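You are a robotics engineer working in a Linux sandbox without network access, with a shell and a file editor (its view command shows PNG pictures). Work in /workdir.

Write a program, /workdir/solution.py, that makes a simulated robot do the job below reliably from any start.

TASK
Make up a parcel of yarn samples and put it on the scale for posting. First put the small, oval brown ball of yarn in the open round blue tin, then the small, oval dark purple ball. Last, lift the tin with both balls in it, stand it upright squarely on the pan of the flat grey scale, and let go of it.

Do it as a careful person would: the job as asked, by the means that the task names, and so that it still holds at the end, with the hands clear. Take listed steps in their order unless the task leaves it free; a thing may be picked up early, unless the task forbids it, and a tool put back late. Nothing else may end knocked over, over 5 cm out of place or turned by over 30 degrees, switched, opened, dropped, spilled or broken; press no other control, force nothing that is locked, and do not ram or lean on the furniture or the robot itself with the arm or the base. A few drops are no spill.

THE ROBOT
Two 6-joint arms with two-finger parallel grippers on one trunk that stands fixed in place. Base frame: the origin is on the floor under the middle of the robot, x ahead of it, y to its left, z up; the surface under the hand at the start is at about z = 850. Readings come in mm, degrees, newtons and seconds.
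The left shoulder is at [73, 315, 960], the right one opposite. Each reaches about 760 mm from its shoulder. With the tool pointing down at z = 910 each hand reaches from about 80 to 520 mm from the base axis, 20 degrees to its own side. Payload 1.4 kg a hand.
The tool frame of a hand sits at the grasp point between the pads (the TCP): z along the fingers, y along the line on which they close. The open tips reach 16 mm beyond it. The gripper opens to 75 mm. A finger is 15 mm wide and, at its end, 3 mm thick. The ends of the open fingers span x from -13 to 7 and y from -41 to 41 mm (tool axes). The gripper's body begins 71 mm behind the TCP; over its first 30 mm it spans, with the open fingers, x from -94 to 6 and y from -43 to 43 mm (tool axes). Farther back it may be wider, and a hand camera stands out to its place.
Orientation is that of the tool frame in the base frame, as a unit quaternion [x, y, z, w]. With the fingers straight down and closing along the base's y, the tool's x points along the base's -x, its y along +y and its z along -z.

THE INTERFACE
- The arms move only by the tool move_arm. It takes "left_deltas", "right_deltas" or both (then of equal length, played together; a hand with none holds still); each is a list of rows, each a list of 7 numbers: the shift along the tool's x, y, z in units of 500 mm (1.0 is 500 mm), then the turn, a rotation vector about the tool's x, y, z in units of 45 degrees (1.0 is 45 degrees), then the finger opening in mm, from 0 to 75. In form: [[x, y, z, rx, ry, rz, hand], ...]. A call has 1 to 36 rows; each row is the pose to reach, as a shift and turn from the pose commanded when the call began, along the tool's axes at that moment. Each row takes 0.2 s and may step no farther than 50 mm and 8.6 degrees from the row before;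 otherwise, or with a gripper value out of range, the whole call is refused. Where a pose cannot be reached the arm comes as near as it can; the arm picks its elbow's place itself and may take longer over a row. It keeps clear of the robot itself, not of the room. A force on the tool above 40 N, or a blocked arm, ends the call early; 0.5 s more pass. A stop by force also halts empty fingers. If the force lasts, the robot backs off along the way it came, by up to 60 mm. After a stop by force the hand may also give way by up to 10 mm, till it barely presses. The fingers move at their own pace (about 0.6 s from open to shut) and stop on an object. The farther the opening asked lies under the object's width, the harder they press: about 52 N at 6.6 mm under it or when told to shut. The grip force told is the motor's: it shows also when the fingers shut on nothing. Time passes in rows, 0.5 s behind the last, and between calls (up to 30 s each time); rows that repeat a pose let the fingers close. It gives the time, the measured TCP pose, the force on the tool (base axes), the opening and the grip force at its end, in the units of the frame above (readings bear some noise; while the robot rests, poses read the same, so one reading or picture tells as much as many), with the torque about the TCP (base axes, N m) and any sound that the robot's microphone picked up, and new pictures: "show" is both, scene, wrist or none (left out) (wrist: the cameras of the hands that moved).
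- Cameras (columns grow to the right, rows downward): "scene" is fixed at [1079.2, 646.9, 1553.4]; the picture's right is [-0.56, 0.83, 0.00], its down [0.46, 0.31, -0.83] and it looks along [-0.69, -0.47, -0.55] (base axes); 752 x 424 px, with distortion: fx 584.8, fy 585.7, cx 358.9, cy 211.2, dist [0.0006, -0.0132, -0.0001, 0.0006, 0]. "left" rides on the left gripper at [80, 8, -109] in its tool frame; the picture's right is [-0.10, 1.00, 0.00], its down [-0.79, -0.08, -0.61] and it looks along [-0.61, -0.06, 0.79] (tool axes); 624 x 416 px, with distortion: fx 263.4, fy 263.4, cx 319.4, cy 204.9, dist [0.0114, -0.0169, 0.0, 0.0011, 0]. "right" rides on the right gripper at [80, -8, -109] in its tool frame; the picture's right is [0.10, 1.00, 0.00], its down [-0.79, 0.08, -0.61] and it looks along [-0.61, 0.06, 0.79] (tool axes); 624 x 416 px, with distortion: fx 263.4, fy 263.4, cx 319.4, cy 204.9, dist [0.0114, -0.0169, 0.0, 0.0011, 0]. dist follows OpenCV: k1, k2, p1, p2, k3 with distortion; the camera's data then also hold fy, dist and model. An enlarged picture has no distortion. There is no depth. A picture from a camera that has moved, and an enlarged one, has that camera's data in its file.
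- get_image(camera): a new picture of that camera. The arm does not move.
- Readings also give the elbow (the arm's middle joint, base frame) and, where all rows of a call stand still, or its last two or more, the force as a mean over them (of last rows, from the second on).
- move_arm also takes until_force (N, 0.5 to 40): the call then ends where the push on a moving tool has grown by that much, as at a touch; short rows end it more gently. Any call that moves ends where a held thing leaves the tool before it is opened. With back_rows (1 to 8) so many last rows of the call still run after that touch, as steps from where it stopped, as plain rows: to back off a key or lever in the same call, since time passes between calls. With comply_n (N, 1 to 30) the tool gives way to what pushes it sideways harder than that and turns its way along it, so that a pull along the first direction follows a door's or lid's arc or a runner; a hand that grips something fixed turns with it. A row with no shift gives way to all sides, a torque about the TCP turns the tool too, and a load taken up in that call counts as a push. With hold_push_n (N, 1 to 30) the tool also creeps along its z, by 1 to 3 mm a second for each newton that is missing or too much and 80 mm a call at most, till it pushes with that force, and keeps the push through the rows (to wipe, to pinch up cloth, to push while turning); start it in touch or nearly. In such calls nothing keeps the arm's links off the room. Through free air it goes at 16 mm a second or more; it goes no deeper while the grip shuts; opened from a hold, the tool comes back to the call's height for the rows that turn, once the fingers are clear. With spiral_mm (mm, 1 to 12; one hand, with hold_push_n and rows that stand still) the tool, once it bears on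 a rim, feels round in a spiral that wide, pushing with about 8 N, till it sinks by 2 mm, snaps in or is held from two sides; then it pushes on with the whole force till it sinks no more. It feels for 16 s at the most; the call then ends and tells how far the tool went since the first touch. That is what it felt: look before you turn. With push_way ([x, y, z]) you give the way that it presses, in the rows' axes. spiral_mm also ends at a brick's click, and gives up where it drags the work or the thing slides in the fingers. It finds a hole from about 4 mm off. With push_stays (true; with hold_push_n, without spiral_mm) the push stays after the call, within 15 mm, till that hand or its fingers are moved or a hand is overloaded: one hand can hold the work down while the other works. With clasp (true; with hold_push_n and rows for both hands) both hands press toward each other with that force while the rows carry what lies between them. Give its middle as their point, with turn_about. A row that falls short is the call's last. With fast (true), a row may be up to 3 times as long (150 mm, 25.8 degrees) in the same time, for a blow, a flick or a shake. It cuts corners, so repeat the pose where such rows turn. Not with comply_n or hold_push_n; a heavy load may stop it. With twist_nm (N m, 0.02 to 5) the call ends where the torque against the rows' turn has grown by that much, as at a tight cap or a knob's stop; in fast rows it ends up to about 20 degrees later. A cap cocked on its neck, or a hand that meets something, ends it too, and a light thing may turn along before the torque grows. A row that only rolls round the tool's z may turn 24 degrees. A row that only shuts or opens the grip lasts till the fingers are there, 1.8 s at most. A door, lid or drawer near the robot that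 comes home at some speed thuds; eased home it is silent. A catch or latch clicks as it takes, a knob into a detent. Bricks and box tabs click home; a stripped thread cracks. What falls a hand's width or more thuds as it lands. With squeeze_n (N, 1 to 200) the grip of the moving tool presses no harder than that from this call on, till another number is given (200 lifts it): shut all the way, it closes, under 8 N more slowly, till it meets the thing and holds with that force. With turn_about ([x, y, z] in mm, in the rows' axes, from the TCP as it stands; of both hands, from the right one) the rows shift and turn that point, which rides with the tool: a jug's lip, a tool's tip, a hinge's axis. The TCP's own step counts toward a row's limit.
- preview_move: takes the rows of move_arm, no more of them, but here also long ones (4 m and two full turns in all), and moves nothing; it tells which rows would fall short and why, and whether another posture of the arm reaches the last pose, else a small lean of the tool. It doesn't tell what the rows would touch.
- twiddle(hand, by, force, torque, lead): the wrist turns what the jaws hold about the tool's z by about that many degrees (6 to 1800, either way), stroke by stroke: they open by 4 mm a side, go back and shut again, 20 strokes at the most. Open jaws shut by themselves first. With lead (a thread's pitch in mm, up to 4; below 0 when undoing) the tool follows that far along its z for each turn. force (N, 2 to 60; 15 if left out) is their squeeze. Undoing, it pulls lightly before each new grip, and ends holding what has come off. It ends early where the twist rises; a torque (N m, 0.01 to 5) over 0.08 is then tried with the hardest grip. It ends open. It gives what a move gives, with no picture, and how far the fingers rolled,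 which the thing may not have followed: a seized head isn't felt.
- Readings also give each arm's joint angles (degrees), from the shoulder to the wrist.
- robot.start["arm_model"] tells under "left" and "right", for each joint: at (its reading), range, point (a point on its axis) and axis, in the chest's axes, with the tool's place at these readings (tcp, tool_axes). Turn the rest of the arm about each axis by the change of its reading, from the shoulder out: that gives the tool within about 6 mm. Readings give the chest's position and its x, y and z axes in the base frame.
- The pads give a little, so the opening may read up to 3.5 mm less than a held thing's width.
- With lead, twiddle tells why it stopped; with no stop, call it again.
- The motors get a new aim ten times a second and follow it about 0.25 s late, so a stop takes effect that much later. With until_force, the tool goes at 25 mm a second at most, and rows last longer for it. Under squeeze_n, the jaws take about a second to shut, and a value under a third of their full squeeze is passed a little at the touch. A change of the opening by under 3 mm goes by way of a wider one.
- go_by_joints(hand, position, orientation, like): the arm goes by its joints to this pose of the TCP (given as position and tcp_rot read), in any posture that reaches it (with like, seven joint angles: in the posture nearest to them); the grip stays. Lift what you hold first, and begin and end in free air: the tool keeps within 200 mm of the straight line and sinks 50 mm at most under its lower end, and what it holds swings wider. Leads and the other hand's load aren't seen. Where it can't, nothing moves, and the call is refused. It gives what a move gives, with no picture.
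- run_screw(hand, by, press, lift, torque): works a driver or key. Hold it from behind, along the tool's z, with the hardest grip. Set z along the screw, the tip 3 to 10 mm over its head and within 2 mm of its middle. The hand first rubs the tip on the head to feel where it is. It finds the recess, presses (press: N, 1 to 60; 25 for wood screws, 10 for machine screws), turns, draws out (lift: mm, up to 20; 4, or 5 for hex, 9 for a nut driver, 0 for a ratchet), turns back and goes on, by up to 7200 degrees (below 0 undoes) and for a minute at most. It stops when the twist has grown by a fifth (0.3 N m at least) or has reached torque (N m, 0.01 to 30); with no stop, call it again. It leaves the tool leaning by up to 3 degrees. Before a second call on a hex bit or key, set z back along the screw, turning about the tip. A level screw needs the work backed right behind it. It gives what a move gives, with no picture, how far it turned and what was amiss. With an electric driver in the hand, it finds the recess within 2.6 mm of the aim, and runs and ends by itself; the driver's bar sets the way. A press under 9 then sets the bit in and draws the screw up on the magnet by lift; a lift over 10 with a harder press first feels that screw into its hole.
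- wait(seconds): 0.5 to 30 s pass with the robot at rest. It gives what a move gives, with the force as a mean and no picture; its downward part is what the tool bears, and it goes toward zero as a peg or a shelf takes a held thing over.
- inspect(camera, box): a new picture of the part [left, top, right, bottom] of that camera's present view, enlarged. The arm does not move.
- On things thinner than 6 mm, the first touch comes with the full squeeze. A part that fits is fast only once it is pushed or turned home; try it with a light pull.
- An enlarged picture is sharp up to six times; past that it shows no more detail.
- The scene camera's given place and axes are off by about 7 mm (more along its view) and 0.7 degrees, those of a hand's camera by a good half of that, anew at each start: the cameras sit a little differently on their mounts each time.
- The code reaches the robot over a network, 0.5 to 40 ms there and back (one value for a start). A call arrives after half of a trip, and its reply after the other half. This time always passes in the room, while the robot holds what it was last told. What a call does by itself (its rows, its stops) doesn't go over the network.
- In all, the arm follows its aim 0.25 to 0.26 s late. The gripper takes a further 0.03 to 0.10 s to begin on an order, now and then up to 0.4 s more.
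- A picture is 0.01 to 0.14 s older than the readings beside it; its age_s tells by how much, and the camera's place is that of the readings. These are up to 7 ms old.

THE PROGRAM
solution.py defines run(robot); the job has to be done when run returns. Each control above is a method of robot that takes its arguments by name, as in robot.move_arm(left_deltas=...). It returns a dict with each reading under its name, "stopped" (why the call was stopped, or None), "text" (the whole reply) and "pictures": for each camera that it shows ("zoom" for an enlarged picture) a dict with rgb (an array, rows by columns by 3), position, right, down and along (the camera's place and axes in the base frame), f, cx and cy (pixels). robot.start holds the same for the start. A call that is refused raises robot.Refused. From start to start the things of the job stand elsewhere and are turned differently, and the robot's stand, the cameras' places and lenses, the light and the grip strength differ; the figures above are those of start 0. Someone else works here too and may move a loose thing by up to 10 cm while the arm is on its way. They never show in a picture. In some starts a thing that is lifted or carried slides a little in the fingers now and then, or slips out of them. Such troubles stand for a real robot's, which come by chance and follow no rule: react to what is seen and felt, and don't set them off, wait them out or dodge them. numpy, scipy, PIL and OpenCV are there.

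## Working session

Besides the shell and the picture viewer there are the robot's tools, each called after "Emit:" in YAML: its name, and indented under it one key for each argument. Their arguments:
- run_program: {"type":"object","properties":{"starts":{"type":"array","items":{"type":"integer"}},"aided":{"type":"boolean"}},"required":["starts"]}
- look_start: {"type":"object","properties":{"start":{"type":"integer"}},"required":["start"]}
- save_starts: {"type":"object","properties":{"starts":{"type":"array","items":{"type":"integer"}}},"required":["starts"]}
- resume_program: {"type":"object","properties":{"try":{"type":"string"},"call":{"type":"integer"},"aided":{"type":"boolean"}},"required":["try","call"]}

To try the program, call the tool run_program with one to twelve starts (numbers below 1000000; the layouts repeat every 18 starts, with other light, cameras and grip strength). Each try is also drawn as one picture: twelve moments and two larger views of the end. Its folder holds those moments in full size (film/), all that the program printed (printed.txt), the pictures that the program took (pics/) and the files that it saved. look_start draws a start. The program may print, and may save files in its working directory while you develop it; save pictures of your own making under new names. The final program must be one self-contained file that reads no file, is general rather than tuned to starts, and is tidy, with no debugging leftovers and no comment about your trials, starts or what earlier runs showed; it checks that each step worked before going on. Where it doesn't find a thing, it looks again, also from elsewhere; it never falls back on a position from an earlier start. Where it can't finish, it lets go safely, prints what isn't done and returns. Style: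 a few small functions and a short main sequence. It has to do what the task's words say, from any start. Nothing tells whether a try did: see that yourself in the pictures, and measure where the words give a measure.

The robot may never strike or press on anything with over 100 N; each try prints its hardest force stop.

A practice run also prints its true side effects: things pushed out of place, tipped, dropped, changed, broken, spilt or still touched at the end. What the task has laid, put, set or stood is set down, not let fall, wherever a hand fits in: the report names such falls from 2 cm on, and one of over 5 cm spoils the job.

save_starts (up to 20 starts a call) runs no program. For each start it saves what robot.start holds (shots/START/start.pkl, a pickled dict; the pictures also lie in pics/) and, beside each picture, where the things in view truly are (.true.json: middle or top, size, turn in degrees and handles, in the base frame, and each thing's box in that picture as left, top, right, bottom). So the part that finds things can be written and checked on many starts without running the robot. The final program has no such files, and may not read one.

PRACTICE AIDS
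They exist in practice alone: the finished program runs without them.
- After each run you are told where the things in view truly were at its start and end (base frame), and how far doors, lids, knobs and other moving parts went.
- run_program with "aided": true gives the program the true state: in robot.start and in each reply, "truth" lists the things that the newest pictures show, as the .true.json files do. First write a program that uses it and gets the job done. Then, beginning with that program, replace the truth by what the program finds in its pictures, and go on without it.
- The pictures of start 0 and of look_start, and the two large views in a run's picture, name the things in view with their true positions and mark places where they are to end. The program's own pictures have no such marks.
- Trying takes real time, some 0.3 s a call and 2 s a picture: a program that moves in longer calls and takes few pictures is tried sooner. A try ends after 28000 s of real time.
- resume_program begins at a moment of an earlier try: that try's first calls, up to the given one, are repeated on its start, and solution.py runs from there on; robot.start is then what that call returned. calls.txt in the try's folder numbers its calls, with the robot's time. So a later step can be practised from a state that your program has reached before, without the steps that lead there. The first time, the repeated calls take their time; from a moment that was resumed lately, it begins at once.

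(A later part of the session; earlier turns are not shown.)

```bash
cd /workdir && cat dev/core.py
```

```text
"""Put the brown and then the purple ball of yarn in the blue tin, and stand the tin on the scale.

Lengths are in mm, angles in degrees and places in the robot's base frame.
"""
from collections import namedtuple
from itertools import product

import cv2
import numpy as np
from scipy import ndimage
from scipy.optimize import least_squares
from scipy.spatial.transform import Rotation

UP = np.array([0.0, 0.0, 1.0])
TABLE_Z = 850.0
TRAVEL_Z = 1010.0                       # the hand and a held ball pass over the tin at this height
TIN_RADIUS, TIN_HEIGHT, TIN_FLOOR = 83.0, 90.0, 4.0
CLEARANCE = 54.0                        # the tin passes over the scale even if it slides down in the fingers
SQUARELY = 6.0                          # how far the tin may stand from the middle of the pan
WOOD_TINTS = (0.19, -0.27)              # red and blue of the table under white light
YARN_TINTS = {"brown": (0.2, -0.24), "purple": (0.25, 0.15)}
UNSEEN = 1e6
WORK_AREA = [np.array([x, y, TABLE_Z]) for x in (420, 600, 780) for y in range(-450, 451, 180)]

Pose = namedtuple("Pose", "position turn opening hover")     # hover: the point that the hand comes down from


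class Trouble(Exception):
    """A step went wrong; the message says how."""


# ---------------------------------------------------------------- geometry

def unit(degrees):
    angle = np.radians(degrees)
    return np.stack([np.cos(angle), np.sin(angle), 0 * angle], -1)


def bearing(vector):
    return np.degrees(np.arctan2(vector[1], vector[0]))


def apart(a, b):
    """Level distance between two places."""
    return np.hypot(a[0] - b[0], a[1] - b[1])


def spin(degrees):
    return Rotation.from_euler("Z", degrees, degrees=True)


def attitude(heading, tilt, lean=0):
    """Fingers down, then tilted forward along the heading and leant to its left."""
    return Rotation.from_euler("ZXY", [heading, lean, 180 - tilt], degrees=True)


def project(view, points):
    rays = points - view["position"]
    depth = np.maximum(rays @ view["along"], 1.0)
    return np.stack([view["f"] * (rays @ view["right"]) / depth + view["cx"],
                     view["f"] * (rays @ view["down"]) / depth + view["cy"]], -1)


def px_per_mm(view, point):
    return view["f"] / max((point - view["position"]) @ view["along"], 1.0)


def silhouette(view, points):
    """The pixels that a convex body with these points takes up."""
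    hull = cv2.convexHull(project(view, points).astype(np.int32))
    return cv2.fillConvexPoly(np.zeros(view["rgb"].shape[:2], np.uint8), hull, 1) > 0


# ---------------------------------------------------------------- seeing

def zoom(robot, camera, point, half):
    """An enlarged picture reaching `half` mm around a point, for the camera placed as at the start."""
    view = robot.start["pictures"][camera]
    size = np.array(view["rgb"].shape[1::-1])
    reach = np.minimum(half * px_per_mm(view, point), size / 2)
    middle = np.clip(project(view, point), reach, size - reach)
    box = [int(edge) for edge in (*(middle - reach), *(middle + reach))]
    return robot.inspect(camera=camera, box=box)["pictures"]["zoom"]


def tints(view, blur):
    """Red and blue relative to green, as logarithms; the wooden table tells the camera's colour cast."""
    red, green, blue = np.log(cv2.GaussianBlur(view["rgb"].astype(np.float32), (0, 0), blur) + 1).transpose(2, 0, 1)
    wood = np.abs(blue - red - np.percentile(blue - red, 22)) < 0.08
    return [tint - np.median(tint[wood]) + usual for tint, usual in zip((red - green, blue - green), WOOD_TINTS)]


def texture(view):
    """How strong the fine pattern is at each pixel; wound yarn has far more of it than wood or metal."""
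    light = np.log(view["rgb"].astype(np.float32).mean(-1) + 15)
    fine, coarse = (cv2.GaussianBlur(light, (0, 0), blur) for blur in (0.7, 1.6))
    return cv2.medianBlur(np.clip(4000 * np.abs(fine - coarse), 0, 255).astype(np.uint8), 13)


def morph(mask, operation, size):
    disc = cv2.getStructuringElement(cv2.MORPH_ELLIPSE, (int(size) | 1,) * 2)
    return cv2.morphologyEx(mask.astype(np.uint8), operation, disc) > 0


class Thing:
    """A thing of known shape, found by laying its outline on the edge of a colour mask.

    A fit is (x, y, z, tilt about x, tilt about y, yaw); `slack` is how freely each of them may vary.
    """
    place, tilt, yaw, fuzz = None, np.zeros(3), 0.0, 3.0

    def fit(self, view, mask, near, span, hidden, slack):
        """The best fit within `span` of a place, and the share of its outline that the mask bears out."""
        edge = np.where(mask, 0.5 - ndimage.distance_transform_edt(mask), ndimage.distance_transform_edt(~mask) - 0.5)
        edge[hidden] = UNSEEN

        def gaps(fit):
            pixels = self.outline(view, fit[:3], Rotation.from_euler("XYZ", fit[3:], degrees=True).as_matrix())
            return ndimage.map_coordinates(edge, pixels.T[::-1], order=1, cval=UNSEEN) / px_per_mm(view, fit[:3])

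        def misfit(fit, guess, used, reach):
            gap = np.clip(gaps(fit)[used], -50, 50)
            return np.r_[gap / np.hypot(1, gap / reach), min(reach, 3) * (fit - guess) / slack]

        def refine(guess):
            fit = guess
            for reach in (8, 3, 1.5):
                fit = least_squares(misfit, fit, bounds=(guess - 3 * slack, guess + 3 * slack),
                                    args=(guess, np.abs(gaps(fit)) < 25, reach), max_nfev=25).x
            gap = np.abs(gaps(fit))
            return fit, np.sum(gap < self.fuzz) / max(np.sum(gap < 1000), self.least_in_view * len(gap))

        def cost(guess):
            return np.minimum(np.abs(gaps(guess)), self.stride).sum()

        steps = np.linspace(-span, span, 2 * round(span / self.stride) + 1)
        guesses = [min((np.r_[near + (dx, dy, 0), 0, 0, yaw] for dx, dy in product(steps, steps)), key=cost)
                   for yaw in self.yaws]
        return max(map(refine, sorted(guesses, key=cost)[:4]), key=lambda found: found[1])

    def see(self, view, near, span, behind=None, level=False):
        """Note where the picture shows the thing, which may be partly `behind` the tin; False if it does not."""
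        slack = self.slack * ((1, 1, 1, 0.01, 0.01, 1) if level else 1)
        hidden = behind.covers(view, 4, 0) if behind else []
        fits = [self.fit(view, mask, near, span, hidden, slack) for mask in self.masks(view, px_per_mm(view, near))]
        fit, share = max(fits, key=lambda found: found[1])
        if not self.convinces(view, fit, share):
            return False
        self.place, self.tilt, self.yaw = fit[:3], np.r_[fit[3:5], 0], fit[5]
        return True


class Ball(Thing):
    """A ball of yarn lying on its side; its place is its middle."""
    height, size, stride, least_in_view, fuzz = 19.0, 50.0, 14.0, 0.9, 4.0
    slack, yaws = np.array([20, 20, 6, 0.01, 0.01, 20]), range(-90, 90, 30)
    widths = (12, 60)               # the finger openings between which it is held

    def __init__(self, colour, length, radius, taper):
        self.colour, self.name, self.handled = colour, colour + " ball", False
        along, around = (grid.ravel() for grid in np.meshgrid(np.linspace(-1, 1, 9), np.radians(range(0, 360, 20))))
        girth = radius * (1 - taper * along ** 2)
        self.surface = np.c_[along * length / 2, girth * np.cos(around), girth * np.sin(around)]

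    def masks(self, view, scale):
        """Purple yarn differs from the wood by its hue, brown by its strands, seen softly or sharply; ends are dark."""
        light = view["rgb"].astype(np.float32).mean(-1)
        black, usual = np.percentile(light, [0.2, 50])
        dark = cv2.GaussianBlur(light, (0, 0), 2) < black + 0.17 * (usual - black)
        red, blue = tints(view, 2)
        if self.colour == "brown":
            strands = texture(view) * ((blue < -0.05) & (red > 0.05) & (red < 0.42))
            yarns = [(strands > least) | dark & (blue < 0.01) for least in (58, 88)]
        else:
            yarns = [(blue > -0.08) & ((red > 0.07) & (red - blue < 0.33) | dark)]
        for yarn in yarns:
            yield morph(ndimage.binary_fill_holes(morph(yarn, cv2.MORPH_CLOSE, 4 * scale)), cv2.MORPH_OPEN, 18 * scale)

    def outline(self, view, place, turn):
        middle, ways = project(view, place), unit(np.arange(0, 360, 7.5))[:, :2]
        extent = ((project(view, self.surface @ turn.T + place) - middle) @ ways.T).max(0)
        return middle + ways * (extent / np.maximum(ways @ ways.T, 1e-3)).min(1)[:, None]

    def convinces(self, view, fit, share):
        """Other yarn and shadows can have a ball's outline, so its lit half must show the right tints and strands."""
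        if share < 0.6:
            return False
        inside, light = silhouette(view, spin(fit[5]).apply(self.surface) + fit[:3]), view["rgb"].mean(-1)
        lit = inside & (light >= np.median(light[inside]))
        red, blue, strands = (np.median(trait[lit]) for trait in (*tints(view, 2), texture(view)))
        return strands > 62 and apart((red, blue), YARN_TINTS[self.colour]) < 0.09


class Tin(Thing):
    """The tin; its place is the middle of its foot."""
    name, height, size, stride, least_in_view = "tin", 0.0, 130.0, 14.0, 0.9
    slack, yaws = np.array([20, 20, 10, 5, 5, 0.01]), [0]
    widths = (1.5, 12)              # the finger openings between which its wall is held
    berth, slides = None, 0         # the pose in which the hand left it on the scale; how often it was slid there

    def masks(self, view, scale):
        red, blue = tints(view, 0.8)
        yield ndimage.binary_fill_holes(morph(blue - red > 0.1, cv2.MORPH_CLOSE, 5))

    def outline(self, view, place, turn):
        """The border of the part of the blue wall that faces the camera."""
        eye = (view["position"] - place) @ turn
        spread = np.degrees(np.arccos(min(0.9, TIN_RADIUS / np.hypot(*eye[:2]))))
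        foot = TIN_RADIUS * unit(bearing(eye) + np.linspace(-spread, spread, 30))
        sides = foot[[0, -1], None] + np.linspace(5, TIN_HEIGHT - 5, 12)[:, None] * UP
        return project(view, np.vstack([foot, foot + TIN_HEIGHT * UP, *sides]) @ turn.T + place)

    def convinces(self, view, fit, share):
        return share > 0.6

    def covers(self, view, margin, lowest):
        """The pixels that the tin takes up from the height `lowest` to its rim."""
        ring = self.place + (TIN_RADIUS + margin) * unit(np.arange(0, 360, 10))
        return silhouette(view, np.vstack([ring + lowest * UP, ring + TIN_HEIGHT * UP]))


class Scale(Thing):
    """The scale; its place is the middle of its top."""
    name, height, size, stride, least_in_view = "scale", 18.0, 130.0, 20.0, 0.4
    slack, yaws = np.array([20, 20, 10, 4, 4, 15]), range(-90, 90, 15)

    def masks(self, view, scale):
        red, blue = tints(view, 0.8)
        light, wood = view["rgb"].mean(-1), blue - red < -0.23
        pale = ~wood & (blue - red < 0.2) & (light > 0.8 * np.median(light[wood]))
        yield morph(ndimage.binary_fill_holes(morph(pale, cv2.MORPH_OPEN, 3)), cv2.MORPH_OPEN, 8 * scale)

    def outline(self, view, place, turn):
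        """The straight stretches of the top's edge."""
        run = np.linspace(-1, 1, 16)[:, None]
        edges = np.vstack([run * (92, 0, 0) + (0, 85, 0), run * (0, 67, 0) + (110, 0, 0)])
        return project(view, np.vstack([edges, -edges]) @ turn.T + place)

    def convinces(self, view, fit, share):
        """Other pale things can pass for a corner of the scale, so a new place needs more proof than the known one."""
        return share > (0.5 if self.place is not None and apart(fit, self.place) < 15 else 0.75)

    def pan(self):
        """The middle of the pan, which lies beyond the display and button that face the robot."""
        return self.place + 20.5 * unit((self.yaw + 90) % 180 - 90)


# ---------------------------------------------------------------- moving

class Arm:
    def __init__(self, robot, side):
        self.robot, self.side, self.other = robot, side, None
        self.base = np.add(robot.start["chest position"], [*robot.start["arm_model"][side]["point"][0][:2], 0])
        self.read(robot.start)
        self.start_position, self.start_turn = self.position, self.turn
        self.opening, self.grasp, self.parked = 75, None, False
        self.slant = None       # how level things look tilted to this hand, in axes that turn with the arm

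    def read(self, reply):
        self.position = np.array(reply[self.side + "_position"])
        self.turn = Rotation.from_quat(reply[self.side + "_tcp_rot"])
        self.width = reply[self.side + "_gripper_width"]

    def heading(self, place):
        return bearing(place - self.base)

    def spare_reach(self, position, turn):
        """About how far a pose is from stretching the arm out or bending its wrist to the stop."""
        wrist = position - self.base - turn.apply([44, 0, 166])
        fingers = turn.apply(UP)
        pointing = np.arctan2(fingers[2], fingers @ unit(bearing(wrist)))
        out, up = np.hypot(*wrist[:2]) - 20 - 74 * np.cos(pointing), wrist[2] - 74 * np.sin(pointing)
        span = np.hypot(out, up)
        forearm = np.arctan2(up, out) - np.arccos(min(1, (span ** 2 + 252 ** 2 - 264 ** 2) / (2 * 252 * span)))
        return min(516 - span, 5 * (101 - np.degrees(forearm - pointing)))

    def above(self, place, turn, z):
        """The point at height z over a place, drawn in as far as the arm's reach demands."""
        points = [np.r_[place[:2], z] - inward * unit(self.heading(place)) for inward in range(0, 300, 5)]
        return max(points, key=lambda point: min(self.spare_reach(point, turn), 10))

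    def play(self, rows, **manner):
        reply = self.robot.move_arm(**{self.side + "_deltas": [[*row, self.opening] for row in rows]}, **manner)
        self.read(reply)
        self.parked = False
        if reply["stopped"]:
            raise Trouble(f"the {self.side} arm stopped: {reply['stopped']}")

    def glide(self, position, turn, pace):
        """One smooth, straight move with steps of at most `pace` mm."""
        shift = self.turn.inv().apply(position - self.position)
        swing = (self.turn.inv() * turn).as_rotvec(degrees=True)
        count = int(min(35, 1 + max(1.5 * np.linalg.norm(shift) / pace, np.linalg.norm(swing) / 5)))
        shares = (1 - np.cos(np.pi * np.r_[1:count + 1, count] / count)) / 2
        self.play([[*(share * shift / 500), *(share * swing / 45)] for share in shares])

    def go(self, position, turn, within=12, pace=25):
        """Glide there, then make up for what the soft joints lag; returns the distance still missing."""
        self.glide(position, turn, pace)
        for _ in range(3):
            miss = np.linalg.norm(position - self.position)
            if miss < within:
                break
            self.glide(self.position + (position - self.position) * min(0.85, 15 / miss), turn, pace)
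        return np.linalg.norm(position - self.position)

    def grip(self, opening):
        self.opening = opening
        self.play([[0] * 6] * 2)

    def holds(self):
        return self.opening == 0 and self.width > 1.5

    def rise(self):
        for z in (TRAVEL_Z - 30, TRAVEL_Z):
            if self.position[2] < z - 15:
                self.go(self.above(self.position, self.turn, z), self.turn)

    def park(self):
        """Swing out to the arm's own side, clear of the work and of the scene camera's view."""
        if not self.parked:
            self.rise()
            outward = np.copysign(55, self.base[1])
            self.go(np.r_[(self.base + 250 * unit(outward))[:2], TRAVEL_Z], attitude(outward, 20))
            self.parked = True

    def picture(self, place, half):
        """An enlarged picture from the hand's camera, its axes set right by the slant."""
        as_at_start = self.start_position + (self.start_turn * self.turn.inv()).apply(place - self.position)
        view = zoom(self.robot, self.side, as_at_start, half)
        if self.slant is None:
            return view
        fix = Rotation.from_rotvec(-spin(self.heading(self.position)).apply(self.slant), degrees=True)
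        return {**view, **{axis: fix.apply(view[axis]) for axis in ("right", "down", "along")},
                "position": self.position + fix.apply(view["position"] - self.position)}

    def look(self, thing, near, span, behind=None, level=False):
        if self.slant is None and not isinstance(thing, Ball):
            if not thing.see(self.picture(near, thing.size + span), near, span, behind):
                return False
            self.slant = spin(-self.heading(self.position)).apply(thing.tilt)
        return thing.see(self.picture(near, thing.size + span), near, span, behind, level)

    def face(self, place):
        """Go to where the hand's camera has a good view of a place."""
        self.other.park()
        self.rise()
        turn = attitude(self.heading(place), 25)
        self.go(self.above(place - 115 * unit(self.heading(place)), turn, TRAVEL_Z), turn)


# ---------------------------------------------------------------- finding

def likely_places(arm, thing):
    """Where the thing was last, then where the scene camera shows it, then all over the work area."""
    last = thing.place
    if last is not None:
        yield last
    start = arm.base + (420, -0.5 * arm.base[1], 0) if last is None else last
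    spots = sorted((spot + thing.height * UP for spot in WORK_AREA), key=lambda spot: apart(spot, start))
    for spot in spots:
        arm.park()
        arm.other.park()
        if thing.see(zoom(arm.robot, "scene", spot, thing.size + 100), spot, 100):
            yield np.r_[thing.place[:2], spot[2]]
    yield from spots


def locate(arm, thing, behind=None):
    """Measure the thing with a hand's camera, searching for it if need be."""
    for place in likely_places(arm, thing):
        viewer = arm if apart(arm.base, place) < 720 else min(arm, arm.other, key=lambda a: apart(a.base, place))
        for _ in range(3):
            viewer.face(place)
            if not viewer.look(thing, place, 90, behind):
                break
            if apart(thing.place, place) < 45:
                return
            place = thing.place
    raise Trouble(f"the {thing.name} is nowhere to be seen")


def lies_inside(arm, ball, tin):
    """Look down into the tin for a patch of the ball's colour on the grey lining."""
    heading = arm.heading(tin.place)
    position = tin.place - 20 * unit(heading) + (TIN_HEIGHT + 45) * UP
    turn = max((attitude(heading, tilt) for tilt in range(15, 41, 5)),
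               key=lambda turn: min(arm.spare_reach(position, turn), 5))
    arm.go(arm.above(position, turn, position[2]), turn)
    view = arm.picture(tin.place, tin.size)
    mouth, scale = tin.covers(view, -10, TIN_HEIGHT), px_per_mm(view, tin.place)
    red, blue = (tint - np.median(tint[mouth]) for tint in tints(view, 2))
    yarn = (red > 0.07) & ((texture(view) > 35) & (blue < -0.06) if ball.colour == "brown" else blue > 0.02)
    return morph(yarn & mouth, cv2.MORPH_OPEN, 12 * scale).sum() / scale ** 2 > 400


# ---------------------------------------------------------------- planning

def hand_edges(opening):
    """Points along the fingers, the gripper's body and its camera, in tool axes."""
    side = opening / 2
    corners = np.array([(-13, side + 3, 16), (7, side + 3, 16), (3, side + 24, -56), (-90, side + 24, -60),
                        (6, 43, -71), (6, 10, -106), (68, 12, -106), (80, 18, -96)])
    edges = np.linspace(corners[:-1], corners[1:], 8).reshape(-1, 3)
    return np.vstack([edges, edges * (1, -1, 1)])


def safest(arm, poses, tin, load=np.empty((0, 3))):
    """A pose within reach whose way in keeps hand and load clear of the tin; earlier poses are preferred."""
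    def room(pose):
        points = np.linspace(pose.position, pose.hover, 10)[:, None] - tin.place
        points = points + pose.turn.apply(np.vstack([hand_edges(pose.opening), load]))
        gap = np.hypot(np.hypot(points[..., 0], points[..., 1]) - TIN_RADIUS,
                       np.maximum(points[..., 2] - TIN_HEIGHT, 0))
        return min(arm.spare_reach(pose.position, pose.turn) + 4, gap.min(), 13)

    pose = poses[np.argmax([room(pose) for pose in poses] - np.linspace(0, 6, len(poses)))]
    if arm.spare_reach(pose.position, pose.turn) < -10:
        raise Trouble(f"the {arm.side} arm cannot reach that far")
    return pose


def ball_grasp(arm, ball, tin):
    """Across the ball's waist; beside the tin the hand opens less and leans away."""
    radial, poses = arm.heading(ball.place), []
    heading = radial + (ball.yaw - radial + 90) % 180 - 90
    hands = [(75, 0), (62, 0), (62, 10), (62, -10), (56, 20), (56, -20)]
    for skew, (opening, lean), tilt in product((0, 20, -20), hands, (25, 30, 35, 40, 44, 48, 15, 5)):
        position, turn = ball.place + (8 + 0.3 * abs(lean)) * UP, attitude(heading + skew, tilt, lean)
        hover = position - turn.apply(UP) * 70 / np.cos(np.radians(tilt))
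        poses.append(Pose(position, turn, opening, arm.above(hover, turn, hover[2])))
    return safest(arm, poses, tin)


def ball_berth(arm, tin, load, side):
    """On the tin's floor to one side, the hand leaning toward the middle to keep off the rim."""
    heading, poses = arm.heading(tin.place), []
    for offset, tilt, ahead in product((28, 20, 10), range(20, 46, 5), (5, 15, -5, -15)):
        turn = attitude(heading, tilt, side * offset / 2)
        floor = tin.place + side * offset * unit(heading + 90) + ahead * unit(heading) + TIN_FLOOR * UP
        position = floor - turn.apply(load)[:, 2].min() * UP
        poses.append(Pose(position, turn, 50, arm.above(position, turn, position[2] + TIN_HEIGHT + 15)))
    return safest(arm, poses, tin, load)


def rim_pose(arm, foot, swing, tilt, rest=Rotation.identity()):
    """The fingers astride the near wall of a tin that stands at `foot`, turned off the upright by `rest`."""
    heading = arm.heading(foot) + swing
    wall = (TIN_RADIUS - 2) * unit(heading + np.copysign(90, swing)) + (TIN_HEIGHT - 20) * UP
    position, turn = foot + rest.apply(wall), rest * attitude(heading, tilt)
    return Pose(position, turn, 50, arm.above(position, turn, position[2] + 60))


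def rim_style(arm, *feet):
    """The swing and tilt of a rim grasp with which the arm can lift the tin at all these places."""
    def room(style):
        poses = [rim_pose(arm, foot, *style) for foot in feet]
        return min(25, *(arm.spare_reach(pose.position + 60 * UP, pose.turn) for pose in poses))

    style = max(product((45, -45, 30, -30), range(25, 51, 5)), key=room)
    if room(style) < -45:
        raise Trouble(f"the {arm.side} arm cannot reach that far")
    return style


def handier(arm, *things):
    return min(arm, arm.other, key=lambda either: max(apart(either.base, thing.place) for thing in things))


# ---------------------------------------------------------------- handling

def hover(arm, pose):
    if not arm.holds():
        arm.opening = pose.opening
    arm.go(arm.above(pose.hover, pose.turn, max(TRAVEL_Z, pose.hover[2])), pose.turn)
    arm.go(pose.hover, pose.turn, within=5)


def take(arm, thing, grasp):
    arm.grasp = grasp
    if arm.go(grasp.position, grasp.turn, within=3.5, pace=15) > 12:
        raise Trouble(f"the hand did not get down to the {thing.name}")
    arm.grip(0)
    if not thing.widths[0] < arm.width < thing.widths[1]:
        arm.grip(grasp.opening)
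        raise Trouble(f"the fingers missed the {thing.name}")


def let_go(arm, pose):
    """Bring the resting load to its place, open the fingers and draw them out."""
    arm.go(np.r_[pose.position[:2], arm.position[2]], pose.turn, within=4, pace=10)
    if not arm.holds():
        raise Trouble("the hand lost its load")
    arm.grip(pose.opening)
    arm.go(pose.hover, pose.turn, pace=15)


def lower(arm, pose):
    """Lower the load till it bears on what is below."""
    arm.glide(pose.position + 15 * UP, pose.turn, 10)
    arm.play([[0] * 6] * 15, hold_push_n=3, push_way=arm.turn.inv().apply(-UP).tolist())


def set_down(arm, pose):
    lower(arm, pose)
    if arm.position[2] > pose.position[2] + 55:
        raise Trouble("the load did not get down to its place")
    let_go(arm, pose)


def recover(arm):
    """Put back whatever the hand still holds, and draw it clear."""
    try:
        if arm.holds():
            arm.go(arm.above(arm.grasp.hover, arm.grasp.turn, arm.position[2]), arm.grasp.turn, pace=15)
            lower(arm, arm.grasp)
            let_go(arm, arm.grasp)
        if arm.opening == 0:
            arm.grip(50)
        arm.rise()
    except Trouble as trouble:
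        print(trouble)


def pick_ball(arm, ball, tin):
    """Pick the ball up after a last look from close by; returns its surface in tool axes."""
    grasp, planned_for = ball_grasp(arm, ball, tin), ball.place
    hover(arm, grasp)
    if not arm.look(ball, planned_for, 25) or apart(ball.place, planned_for) > 25:
        raise Trouble(f"the {ball.name} is not where it was")
    take(arm, ball, grasp._replace(position=grasp.position + ball.place - planned_for))
    ball.handled = True
    load = grasp.turn.inv().apply(spin(ball.yaw).apply(ball.surface) + ball.place - arm.position)
    arm.go(grasp.hover, grasp.turn)
    return load


def carry_tin(arm, tin, aim):
    """Lift the tin by its wall and stand it on a place; the lift leans outward, as the loaded wrist sags inward."""
    style = rim_style(arm, tin.place, aim)
    rest = Rotation.from_rotvec(tin.tilt * (np.linalg.norm(tin.tilt) > 4), degrees=True)
    grasp, berth = rim_pose(arm, tin.place, *style, rest), rim_pose(arm, aim, *style)
    tin.berth = None
    hover(arm, grasp)
    take(arm, tin, grasp)
    for pose in (rim_pose(arm, tin.place + 15 * unit(arm.heading(tin.place)), *style), berth):
        arm.go(arm.above(pose.position, pose.turn, berth.position[2] + CLEARANCE), pose.turn, within=6, pace=15)
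    tin.place = aim
    set_down(arm, berth)
    tin.berth = berth


def slide_tin(arm, tin, aim):
    """Grip the tin again just as the hand left it, and slide it the last few millimetres."""
    shift = (aim - tin.place) * (1, 1, 0)
    hover(arm, tin.berth)
    take(arm, tin, tin.berth)
    tin.berth = tin.berth._replace(position=tin.berth.position + shift, hover=tin.berth.hover + shift)
    tin.slides += 1
    let_go(arm, tin.berth)


# ---------------------------------------------------------------- the job

def pack(arm, ball, tin, side):
    """One round of laying a ball in the tin; True once it is seen to lie there."""
    if ball.place is not None:
        arm = handier(arm, ball, tin)
    locate(arm, tin)
    if ball.handled and lies_inside(arm, ball, tin):
        return True
    locate(arm, ball)
    load = pick_ball(arm, ball, tin)
    locate(arm, tin)
    berth = ball_berth(arm, tin, load, side)
    hover(arm, berth)
    set_down(arm, berth)
    return False


def weigh(arm, tin, scale):
    """One round of standing the tin on the scale; True once it is seen to stand squarely on the pan."""
    if scale.place is None:
        locate(arm, scale)
    locate(arm, tin)
    if apart(tin.place, scale.place) < 250:
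        locate(arm, scale, behind=tin)
    if tin.berth is None or apart(tin.place, scale.pan()) > 40:
        carry_tin(arm, tin, scale.pan())
        return False
    arm.look(tin, tin.place, 14, level=True)        # from where the scale was measured, so that the errors cancel
    if apart(tin.place, scale.pan()) < SQUARELY + tin.slides:
        return True
    slide_tin(arm, tin, scale.pan())
    return False


def persist(step, arm, *things):
    for _ in range(8):
        try:
            if step(arm, *things):
                return True
        except (Trouble, arm.robot.Refused) as trouble:
            print(trouble)
            recover(arm)
            recover(arm.other)
    return False


def run(robot):
    left, right = Arm(robot, "left"), Arm(robot, "right")
    left.other, right.other = right, left
    tin, scale = Tin(), Scale()
    steps = {"put the brown ball in the tin": (pack, left, Ball("brown", 90, 21, 0.3), tin, 1),
             "put the purple ball in the tin": (pack, left, Ball("purple", 67, 20.3, 0.4), tin, -1),
             "stand the tin squarely on the scale": (weigh, right, tin, scale)}
    for name, step in list(steps.items()):
        if not persist(*step):
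            print("Not done:", "; ".join(steps))
            break
        del steps[name]
    for arm in (left, right):
        persist(lambda arm: arm.park() or True, arm)
```

```bash
cd /workdir && ls runs/015_start112 && cut -c1-220 runs/015_start112/full.txt | head -120; cat dev/tail.py; cat dev/t_inside.py
```

```text
calls.txt
film
film.png
full.txt
log2.pkl
pics
printed.txt
solution.py
0-2 l [399,300,980] hd -1 tilt 1 err [0,1,-4] F [-1,0,-3] w 75.2
2-3 l [364,301,1010] hd -1 tilt 0 err [3,-1,0] F [4,0,2] w 75.2
3-7 l [203,505,1010] hd 55 tilt 20 err [-4,-3,4] F [1,0,1] w 75.2
7-9 r [396,-300,980] hd 1 tilt 0 err [-2,0,-4] F [0,0,-2] w 74.9
9-11 r [350,-300,1010] hd 0 tilt 1 err [3,1,1] F [5,1,2] w 74.9
11-14 r [203,-505,1010] hd -55 tilt 20 err [-1,0,1] F [2,0,1] w 74.9
   see#0 scene tin near [420,90,850] 100 -> [499,25,857] [-0.9,-0.5,0.0] 0.98 OK ERR[-11,-12,7]
      TRUTH sample tin [510,37,895] -> [588,70,895] 157.0 0
14-21 l [402,86,1010] hd -32 tilt 25 err [2,6,0] F [-3,3,-2] w 75.2
   see#1 left tin near [499,25,850] 90 -> [589,60,865] [-3.3,-0.3,0.0] 0.92 OK ERR[1,-10,15]
   see#2 left tin near [499,25,850] 90 -> [588,69,862] [-0.0,0.1,-0.0] 0.93 OK ERR[0,-1,12]
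21-23 l [483,115,1010] hd -24 tilt 25 err [0,-4,0] F [1,-2,1] w 75.2
   see#3 left tin near [588,69,862] 90 -> [590,71,864] [0.1,-1.0,-0.0] 0.94 OK ERR[2,1,14]
23-30 l [203,505,1010] hd 55 tilt 20 err [-1,-2,-2] F [0,-2,-2] w 75.2
   see#4 scene brown ball near [420,90,869] 100 -> [458,194,867] [0.0,-0.0,-2.8] 0.65 OK ERR[-27,-6,-2]
30-37 l [347,224,1010] hd -15 tilt 25 err [-2,5,0] F [-3,1,-2] w 75.2
   see#5 left brown ball near [458,194,869] 90 -> [484,202,880] [0.0,-0.0,4.5] 0.96 OK ERR[-1,2,11]
37-42 l [452,199,1010] hd 4 tilt 25 err [0,-4,1] F [-4,2,-2] w 75.2
42-43 l [452,199,958] hd 4 tilt 25 err [0,-1,4] F [1,0,2] w 75.2
   see#6 left brown ball near [484,202,880] 25 -> [479,199,886] [0.0,-0.0,0.8] 1.0 OK ERR[-6,-1,17]
43-48 l [479,199,894] hd 4 tilt 25 err [1,0,0] F [-1,0,2] w 75.2
   grip 0 22.8 [480,199,893]
      TRUTH walnut yarn ball [485,202,869] -> [455,208,919] -88.0 92
      TRUTH walnut yarn ball [455,208,919] -> [457,203,933] -88.0 90
50-53 l [452,199,958] hd 4 tilt 25 err [0,-2,-1] F [1,0,-2] w 22.8
      TRUTH walnut yarn ball [457,203,933] -> [457,203,954] -88.0 91
53-54 l [452,197,980] hd 4 tilt 25 err [0,1,-1] F [-1,1,-4] w 22.8
      TRUTH walnut yarn ball [457,203,954] -> [456,203,989] -88.0 90
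54-55 l [452,198,1010] hd 4 tilt 25 err [-1,0,3] F [-1,1,-3] w 22.8
      TRUTH walnut yarn ball [456,203,989] -> [495,124,992] -114.0 90
55-57 l [484,117,1010] hd -23 tilt 25 err [4,3,8] F [-5,2,-3] w 22.8
   see#7 left tin near [590,71,864] 90 -> [589,69,864] [-0.1,-0.9,0.0] 0.89 OK ERR[1,-1,14]
      TRUTH walnut yarn ball [495,124,992] -> [571,91,983] -114.0 81
57-60 l [565,90,1010] hd -24 tilt 35 err [-4,-2,0] F [-7,3,-4] w 22.8
      TRUTH walnut yarn ball [571,91,983] -> [580,90,976] -113.0 81
60-60 l [570,88,1004] hd -24 tilt 35 err [1,-1,-1] F [-5,3,-2] w 22.8
      TRUTH walnut yarn ball [580,90,976] -> [598,82,893] -114.0 81
60-64 l [588,80,914] hd -24 tilt 35 err [0,-1,5] F [0,0,1] w 22.8
      TRUTH walnut yarn ball [598,82,893] -> [598,82,877] -114.0 81
   push [589,79,903] F [7,-2,5] t 67.4 t: 67.4
67-68 l [588,80,903] hd -24 tilt 35 err [0,-1,0] F [5,-3,4] w 22.8
      TRUTH walnut yarn ball [598,82,877] -> [601,82,873] -117.0 90
   grip 50 50.1 [588,80,897]
70-72 l [570,88,1004] hd -24 tilt 35 err [2,0,0] F [-6,2,-4] w 50.1
72-74 l [483,115,1010] hd -24 tilt 25 err [2,-3,-10] F [6,-2,2] w 50.1
   see#8 left tin near [589,69,864] 90 -> [590,72,865] [-0.1,-1.0,-0.0] 0.95 OK ERR[2,2,15]
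74-76 l [567,82,1000] hd -23 tilt 35 err [-5,1,8] F [8,-4,4] w 50.1
   inside#9 brown True
76-78 l [484,117,1010] hd -23 tilt 25 err [4,0,-8] F [4,-1,2] w 50.1
   see#10 left tin near [590,72,865] 90 -> [590,72,866] [-0.0,-1.3,0.0] 0.93 OK ERR[2,2,16]
78-85 l [203,505,1010] hd 55 tilt 20 err [-5,-2,1] F [0,-2,-2] w 50.1
   see#11 scene purple ball near [420,90,869] 100 -> [580,195,866] [-0.0,0.0,10.1] 0.6 OK ERR[-23,-5,-3]
85-92 l [467,217,1010] hd -11 tilt 25 err [0,5,3] F [-3,1,-1] w 50.1
   see#12 left purple ball near [580,195,869] 90 -> [600,203,885] [-0.0,-0.0,0.5] 1.0 OK ERR[-3,3,16]
92-95 l [567,227,1010] hd 1 tilt 32 err [0,-5,-2] F [-9,0,-4] w 55.9
95-98 l [567,227,964] hd 1 tilt 32 err [0,0,-2] F [6,0,1] w 55.9
   see#13 left purple ball near [600,203,885] 25 -> [598,207,888] [-0.0,0.0,-0.7] 1.0 OK ERR[-5,7,19]
98-102 l [598,207,902] hd 1 tilt 32 err [1,0,-1] F [-7,0,0] w 55.9
   grip 0 18.8 [600,208,902]
      TRUTH damson yarn ball [604,200,869] -> [574,214,917] -87.0 91
      TRUTH damson yarn ball [574,214,917] -> [569,218,927] -88.0 90
104-106 l [567,227,964] hd 1 tilt 32 err [-2,1,-3] F [0,-2,-1] w 17.4
      TRUTH damson yarn ball [569,218,927] -> [567,218,948] -89.0 90
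106-107 l [566,227,980] hd 1 tilt 31 err [-2,0,2] F [4,0,2] w 17.4
      TRUTH damson yarn ball [567,218,948] -> [569,218,984] -92.0 89
107-108 l [564,227,1010] hd 0 tilt 31 err [1,0,8] F [-8,-1,-3] w 17.4
      TRUTH damson yarn ball [569,218,984] -> [490,124,970] -112.0 91
108-111 l [484,118,1010] hd -23 tilt 25 err [1,2,-6] F [2,0,-1] w 17.4
   see#14 left tin near [590,72,866] 90 -> [589,69,864] [0.2,-0.7,-0.0] 0.89 OK ERR[1,-1,14]
      TRUTH damson yarn ball [490,124,970] -> [556,52,978] -129.0 80
111-113 l [551,57,1010] hd -24 tilt 37 err [-3,0,4] F [5,-2,2] w 17.4
      TRUTH damson yarn ball [556,52,978] -> [562,49,977] -129.0 80
      TRUTH damson yarn ball [562,49,977] -> [561,49,971] -128.0 80
113-115 l [556,55,1008] hd -24 tilt 37 err [-1,-1,-1] F [-3,0,0] w 17.3
      TRUTH damson yarn ball [561,49,971] -> [588,38,889] -128.0 80
115-119 l [583,42,918] hd -24 tilt 37 err [-1,0,7] F [0,0,1] w 17.3
      TRUTH damson yarn ball [588,38,889] -> [589,38,875] -128.0 80
   push [582,42,911] F [5,-2,5] t 122.4 t: 122.4
122-123 l [583,42,911] hd -24 tilt 37 err [-1,-1,0] F [-5,2,2] w 17.3
      TRUTH walnut yarn ball [601,82,873] -> [603,89,874] -114.0 90
      TRUTH damson yarn ball [589,38,875] -> [596,44,873] 73.0 90
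   grip 50 50.3 [582,42,907]
124-127 l [556,55,1008] hd -24 tilt 37 err [2,-2,-10] F [4,-2,0] w 50.3
127-129 l [484,115,1010] hd -24 tilt 25 err [2,0,-4] F [5,-2,3] w 50.3
   see#15 left tin near [589,69,864] 90 -> [589,69,865] [0.1,-0.9,0.0] 0.95 OK ERR[0,-1,15]
129-131 l [566,79,1000] hd -24 tilt 35 err [-1,1,4] F [6,-3,2] w 50.3
   inside#16 purple False
131-134 l [485,227,1010] hd -10 tilt 25 err [4,-5,-2] F [4,-1,1] w 50.3
   see#17 left purple ball near [598,207,888] 90 -> [591,96,889] [0.0,-0.0,57.0] 0.15 no 
134-141 l [203,505,1010] hd 55 tilt 20 err [-7,3,0] F [0,-5,-4] w 50.3
   see#18 scene purple ball near [600,270,869] 100 -> [714,163,868] [-0.0,-0.0,-23.8] 0.14 no 
   see#19 scene purple ball near [600,90,869] 100 -> [575,35,868] [-0.0,-0.0,-36.2] 0.5 no 
   see#20 scene purple ball near [420,270,869] 100 -> [320,170,869] [0.0,0.0,-90.0] 0.0 no 
   see#21 scene purple ball near [780,270,869] 100 -> [700,160,869] [-0.0,0.0,56.4] 0.12 no 
   see#22 scene purple ball near [420,90,869] 100 -> [517,66,869] [-0.0,0.0,58.6] 0.19 no 
   see#23 scene purple ball near [780,90,869] 100 -> [680,-10,869] [0.0,0.0,-90.0] 0.0 no 
   see#24 scene purple ball near [600,450,869] 100 -> [500,350,869] [0.0,0.0,-90.0] 0.0 no 
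   see#25 scene purple ball near [600,-90,869] 100 -> [590,13,869] [0.0,-0.0,39.4] 0.25 no 
   see#26 scene purple ball near [420,450,869] 100 -> [320,350,869] [0.0,0.0,-90.0] 0.0 no 
   see#27 scene purple ball near [780,450,869] 100 -> [680,350,869] [0.0,0.0,-90.0] 0.0 no 
   see#28 scene purple ball near [420,-90,869] 100 -> [290,-132,871] [0.0,0.0,3.4] 0.56 no 
   see#29 scene purple ball near [780,-90,869] 100 -> [680,-190,869] [0.0,0.0,-90.0] 0.0 no 
   see#30 scene purple ball near [600,-270,869] 100 -> [500,-370,869] [0.0,0.0,-90.0] 0.0 no 
   see#31 scene purple ball near [420,-270,869] 100 -> [291,-173,872] [-0.0,0.0,-11.2] 0.25 no 
   see#32 scene purple ball near [780,-270,869] 100 -> [680,-370,869] [0.0,0.0,-90.0] 0.0 no 
   see#33 scene purple ball near [600,-450,869] 100 -> [500,-550,869] [0.0,0.0,-90.0] 0.0 no 
   see#34 scene purple ball near [420,-450,869] 100 -> [320,-550,869] [0.0,0.0,-90.0] 0.0 no 
   see#35 scene purple ball near [780,-450,869] 100 -> [680,-550,869] [0.0,0.0,-90.0] 0.0 no 
141-158 l [485,276,1010] hd -3 tilt 25 err [0,2,4] F [-5,1,-4] w 50.3
   see#36 left purple ball near [600,270,869] 90 -> [510,180,869] [0.0,0.0,-90.0] 0.0 no 
158-161 l [493,132,1010] hd -21 tilt 25 err [-2,0,1] F [-6,3,-3] w 50.3
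   see#37 left purple ball near [600,90,869] 90 -> [621,29,871] [0.0,0.0,-13.4] 0.81 OK ERR[25,-15,-3]
161-163 l [508,84,1010] hd -26 tilt 25 err [2,0,-1] F [-7,5,-4] w 50.3
   see#38 left purple ball near [621,29,871] 90 -> [610,36,877] [-0.0,-0.0,-15.7] 1.0 OK ERR[14,-8,3]
163-166 l [553,51,1010] hd -16 tilt 40 err [-2,-1,-10] F [7,-3,3] w 75.2
166-168 l [553,51,955] hd -16 tilt 40 err [1,-2,-1] F [6,-4,1] w 75.2
   see#39 left purple ball near [610,36,877] 25 -> [585,11,877] [0.0,0.0,-90.0] 0.0 no 
!! the purple ball is not where it was
168-169 l [554,50,980] hd -16 tilt 40 err [0,1,2] F [0,2,-2] w 75.2
169-170 l [554,51,1010] hd -16 tilt 41 err [0,0,11] F [-6,4,-3] w 75.2


# ======== dev harness ========
import pickle, traceback, builtins
_out = open('full.txt', 'w'); _log = []; _known = {}
_names = {'brown ball': 'walnut yarn ball', 'purple ball': 'damson yarn ball', 'tin': 'sample tin', 'scale': 'yarn scale'}
def _p(*a):
    builtins.print(*a, file=_out, flush=True)
def print(*a):
    builtins.print(*a); _p('!!', *a)
def _f(v, n=0):
    return str([float(x) if n else int(x) for x in np.round(v, n)]).replace(' ', '')
class _Spy:
    def __init__(s, r): s.r = r; s.Refused = r.Refused; s.start = r.start; s.last = r.start; s.note(r.start)
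    def note(s, rep):
        t = rep.get('truth', []); t = t['things'] if isinstance(t, dict) else t
        for x in t:
            if x['name'] in _names.values():
                c = np.array(x['centre']); o = _known.get(x['name'])
                if o is not None and np.abs(c - o['centre']).max() > 2 and not ('ball' in x['name'] and s.last['right_gripper_force'] > 10): _p('      TRUTH', x['name'], _f(o['centre']), '->', _f(c), x.get('yaw'), x.get('tilt'))
                _known[x['name']] = x
    def move_arm(s, **k):
        s.last = s.r.move_arm(**k); s.note(s.last)
        x = [l for l in s.last['text'].split('\n') if 'reach' in l or 'sound' in l or 'heard' in l]
        if 'hold_push_n' in k:
            sd = 'left' if 'left_deltas' in k else 'right'; _p('   push', _f(s.last[sd + '_position']), 'F', _f(s.last[sd + '_wrist_force']), 't', s.last['t'], s.last['text'].split('\n')[0][:150])
        if x or s.last['stopped']: _p('      TEXT', x, s.last['stopped'])
        return s.last
    def get_image(s, **k):
        rep = s.r.get_image(**k); s.note(rep); return rep
    def inspect(s, **k):
        rep = s.r.inspect(**k); s.note(rep)
        v = dict(rep['pictures']['zoom'])
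        _log.append(dict(cam=k['camera'], view=v, truth=dict(_known), t=s.last['t'], tag='', last={a: b for a, b in s.last.items() if a not in ('pictures', 'arm_model', 'text', 'truth')}))
        return rep
_see, _fit, _go, _grip, _inside = Thing.see, Thing.fit, Arm.go, Arm.grip, lies_inside
def _fit2(s, view, mask, near, span, *a):
    pose, share = _fit(s, view, mask, near, span, *a); _log[-1]['view'] = view
    if share > _log[-1].get('fits', [dict(share=-1)])[0]['share']:
        _log[-1].update(fits=[dict(name=s.name, near=near, span=span, pose=pose, share=share, mask=np.packbits(mask))], tag=s.name + str(span))
        s._last = pose, share
    return pose, share
def _see2(s, view, near, span, *a, **k):
    ok = _see(s, view, near, span, *a, **k); pose, share = s._last
    T = _known.get(_names[s.name]); err = ''
    if T is not None and ok: err = 'ERR' + _f(s.place - T['centre'] - {'tin': -45, 'scale': 9}.get(s.name, 0) * UP)
    _p(f'   see#{len(_log)-1}', _log[-1]['cam'], s.name, 'near', _f(near), span, '->', _f(s.place if ok else pose[:3]), _f(pose[3:], 1), round(share, 2), 'OK' if ok else 'no', err)
    return ok
def _go2(_go, s, position, turn, *a, **k):
    t0 = s.robot.last['t']
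    try: return _go(s, position, turn, *a, **k)
    finally:
        e = turn.as_euler('ZXY', degrees=True); z = turn.apply(UP); y = turn.apply([0, 1, 0])
        _p(f"{t0:.0f}-{s.robot.last['t']:.0f}", s.side[0], _f(position), 'hd', round(bearing(y) - 90), 'tilt', round(np.degrees(np.arccos(-z[2]))), 'err', _f(s.position - position), 'F', _f(s.robot.last[s.side + '_wrist_force']), 'w', s.width)
def _grip2(s, o):
    try: _grip(s, o)
    finally: _p('   grip', o, s.width, _f(s.position))
    if DEV_PICS and o == 0: s.picture(s.position, 300); _log[-1]['tag'] = 'held'
def lies_inside(arm, ball, tin):
    r = _inside(arm, ball, tin); _log[-1].update(tag='inside ' + ball.colour, tin=tin.place, result=r); _p(f'   inside#{len(_log)-1}', ball.colour, r); return r
_glide = Arm.glide; _depth = [0]
def _go3(s, *a, **k):
    _depth[0] += 1
    try: return _go2(_go, s, *a, **k)
    finally: _depth[0] -= 1
def _glide3(s, *a, **k):
    return _glide(s, *a, **k) if _depth[0] else _go2(_glide, s, *a, **k)
_pic = Arm.picture
def _pic2(s, *a):
    v = _pic(s, *a); _log[-1]['view'] = v; return v
Thing.see, Thing.fit, Arm.go, Arm.glide, Arm.grip, Arm.picture = _see2, _fit2, _go3, _glide3, _grip2, _pic2
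_run = run
DEV_PICS = False
def run(robot):
    try: _run(_Spy(robot))
    except Exception:
        print(traceback.format_exc())
    finally: pickle.dump(_log, open('log2.pkl', 'wb'))
import sys,pickle,glob,re,time; sys.path.insert(0,'dev')
from core import *
ims=[]
for run in sorted(r for g in sys.argv[1:] for r in glob.glob('runs/'+g)):
    for i,e in enumerate(pickle.load(open(run+'/log2.pkl','rb'))):
        if e['tag'].startswith('inside'):
            view=e['view']; tin=Tin(); tin.place=e['tin']
            mouth, scale = tin.covers(view, -10, TIN_HEIGHT), px_per_mm(view, tin.place)
            red, blue = (tint - np.median(tint[mouth]) for tint in tints(view, 2))
            im=cv2.convertScaleAbs(view['rgb'][:,:,::-1].copy(),alpha=1.3); o=[]
            for c,col in (('brown',(0,255,255)),('purple',(255,0,255))):
                yarn = (red > 0.07) & ((texture(view) > 35) & (blue < -0.06) if c == "brown" else blue > 0.02)
                m=morph(yarn & mouth, cv2.MORPH_OPEN, 12 * scale); o.append(round(m.sum()/scale**2))
                cv2.drawContours(im,cv2.findContours(m.astype(np.uint8),1,1)[0],-1,col,2)
            cv2.drawContours(im,cv2.findContours(mouth.astype(np.uint8),1,1)[0],-1,(0,255,0),1)
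            print(run[5:],i,e['tag'],o)
            ims.append(cv2.resize(im,(260,173),interpolation=cv2.INTER_AREA))
cols=6
while len(ims)%cols: ims.append(np.zeros_like(ims[0]))
cv2.imwrite('dev/a.png',np.vstack([np.hstack(ims[i:i+cols]) for i in range(0,len(ims),cols)]))
```

```bash
cd /workdir && grep inside runs/015_start112/full.txt; python dev/t_inside.py 015_start112; cat dev/show2.py; python - <<'E'
import pickle,cv2,numpy as np,sys
sys.path.insert(0,'dev')
L=pickle.load(open('runs/015_start112/log2.pkl','rb'))
ims=[]
for i in (9,16,38,39):
    ims.append(cv2.resize(L[i]['view']['rgb'][:,:,::-1],(624,416)))
cv2.imwrite('dev/b.png',np.vstack([np.hstack(ims[:2]),np.hstack(ims[2:])]))
E
```

```text
   inside#9 brown True
   inside#16 purple False
   inside#41 purple False
   inside#45 purple False
   inside#49 purple False
   inside#53 purple False
   inside#57 purple False
   inside#61 purple False
015_start112 9 inside brown [1487, 0]
015_start112 16 inside purple [0, 0]
015_start112 41 inside purple [0, 0]
015_start112 45 inside purple [0, 0]
015_start112 49 inside purple [0, 0]
015_start112 53 inside purple [0, 0]
015_start112 57 inside purple [0, 0]
015_start112 61 inside purple [0, 0]
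import sys,pickle,re; sys.path.insert(0,'dev')
from core import *
# usage: show2.py out cols scale run:idx,idx,a-b ...
out,cols,sc=sys.argv[1],int(sys.argv[2]),float(sys.argv[3])
TH={'tin':Tin(),'scale':Scale(),'brown ball':BROWN,'purple ball':PURPLE} if 'BROWN' in dir() else {'tin':Tin(),'scale':Scale(),'brown ball':Ball('brown',90,21,.3),'purple ball':Ball('purple',67,20.3,.4)}
ims=[]
for a in sys.argv[4:]:
    run,ids=a.split(':'); log=pickle.load(open('runs/'+run+'/log2.pkl','rb'))
    idx=[]
    for t in ids.split(','):
        if re.match(r'\d+-\d+$',t): idx+=range(int(t.split('-')[0]),int(t.split('-')[1])+1)
        elif t.isdigit(): idx.append(int(t))
        else: idx+=[i for i,e in enumerate(log) if re.search(t,e['cam']+' '+e['tag'])]
    for i in idx:
        e=log[i]; v=e['view']; im=cv2.convertScaleAbs(v['rgb'][:,:,::-1].copy(),alpha=1.3); txt=f"{run[4:]} {i} {e['tag']}"
        for f in e.get('fits',[]):
            th=TH[f['name']]; m=np.unpackbits(f['mask'])[:im.shape[0]*im.shape[1]].reshape(im.shape[:2]) if 'mask' in f else next(th.masks(v,px_per_mm(v,f['near'])))
            cv2.drawContours(im,cv2.findContours(m.astype(np.uint8),1,1)[0],-1,(0,255,0),1)
            for u in th.outline(v,f['pose'][:3],Rotation.from_euler('XYZ',f['pose'][3:],degrees=True).as_matrix()): cv2.circle(im,tuple(np.clip(u,-99,999).round().astype(int)),2,(0,0,255),-1)
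            txt+=f" {f['share']:.2f}"
        im=cv2.resize(cv2.getRectSubPix(im,(624,416),(im.shape[1]/2,im.shape[0]/2)),None,fx=sc,fy=sc,interpolation=cv2.INTER_AREA)
        cv2.putText(im,txt,(3,13),0,0.42,(0,255,255),1); ims.append(im)
while len(ims)%cols: ims.append(np.zeros_like(ims[0]))
cv2.imwrite(out,np.vstack([np.hstack(ims[i:i+cols]) for i in range(0,len(ims),cols)]))
```

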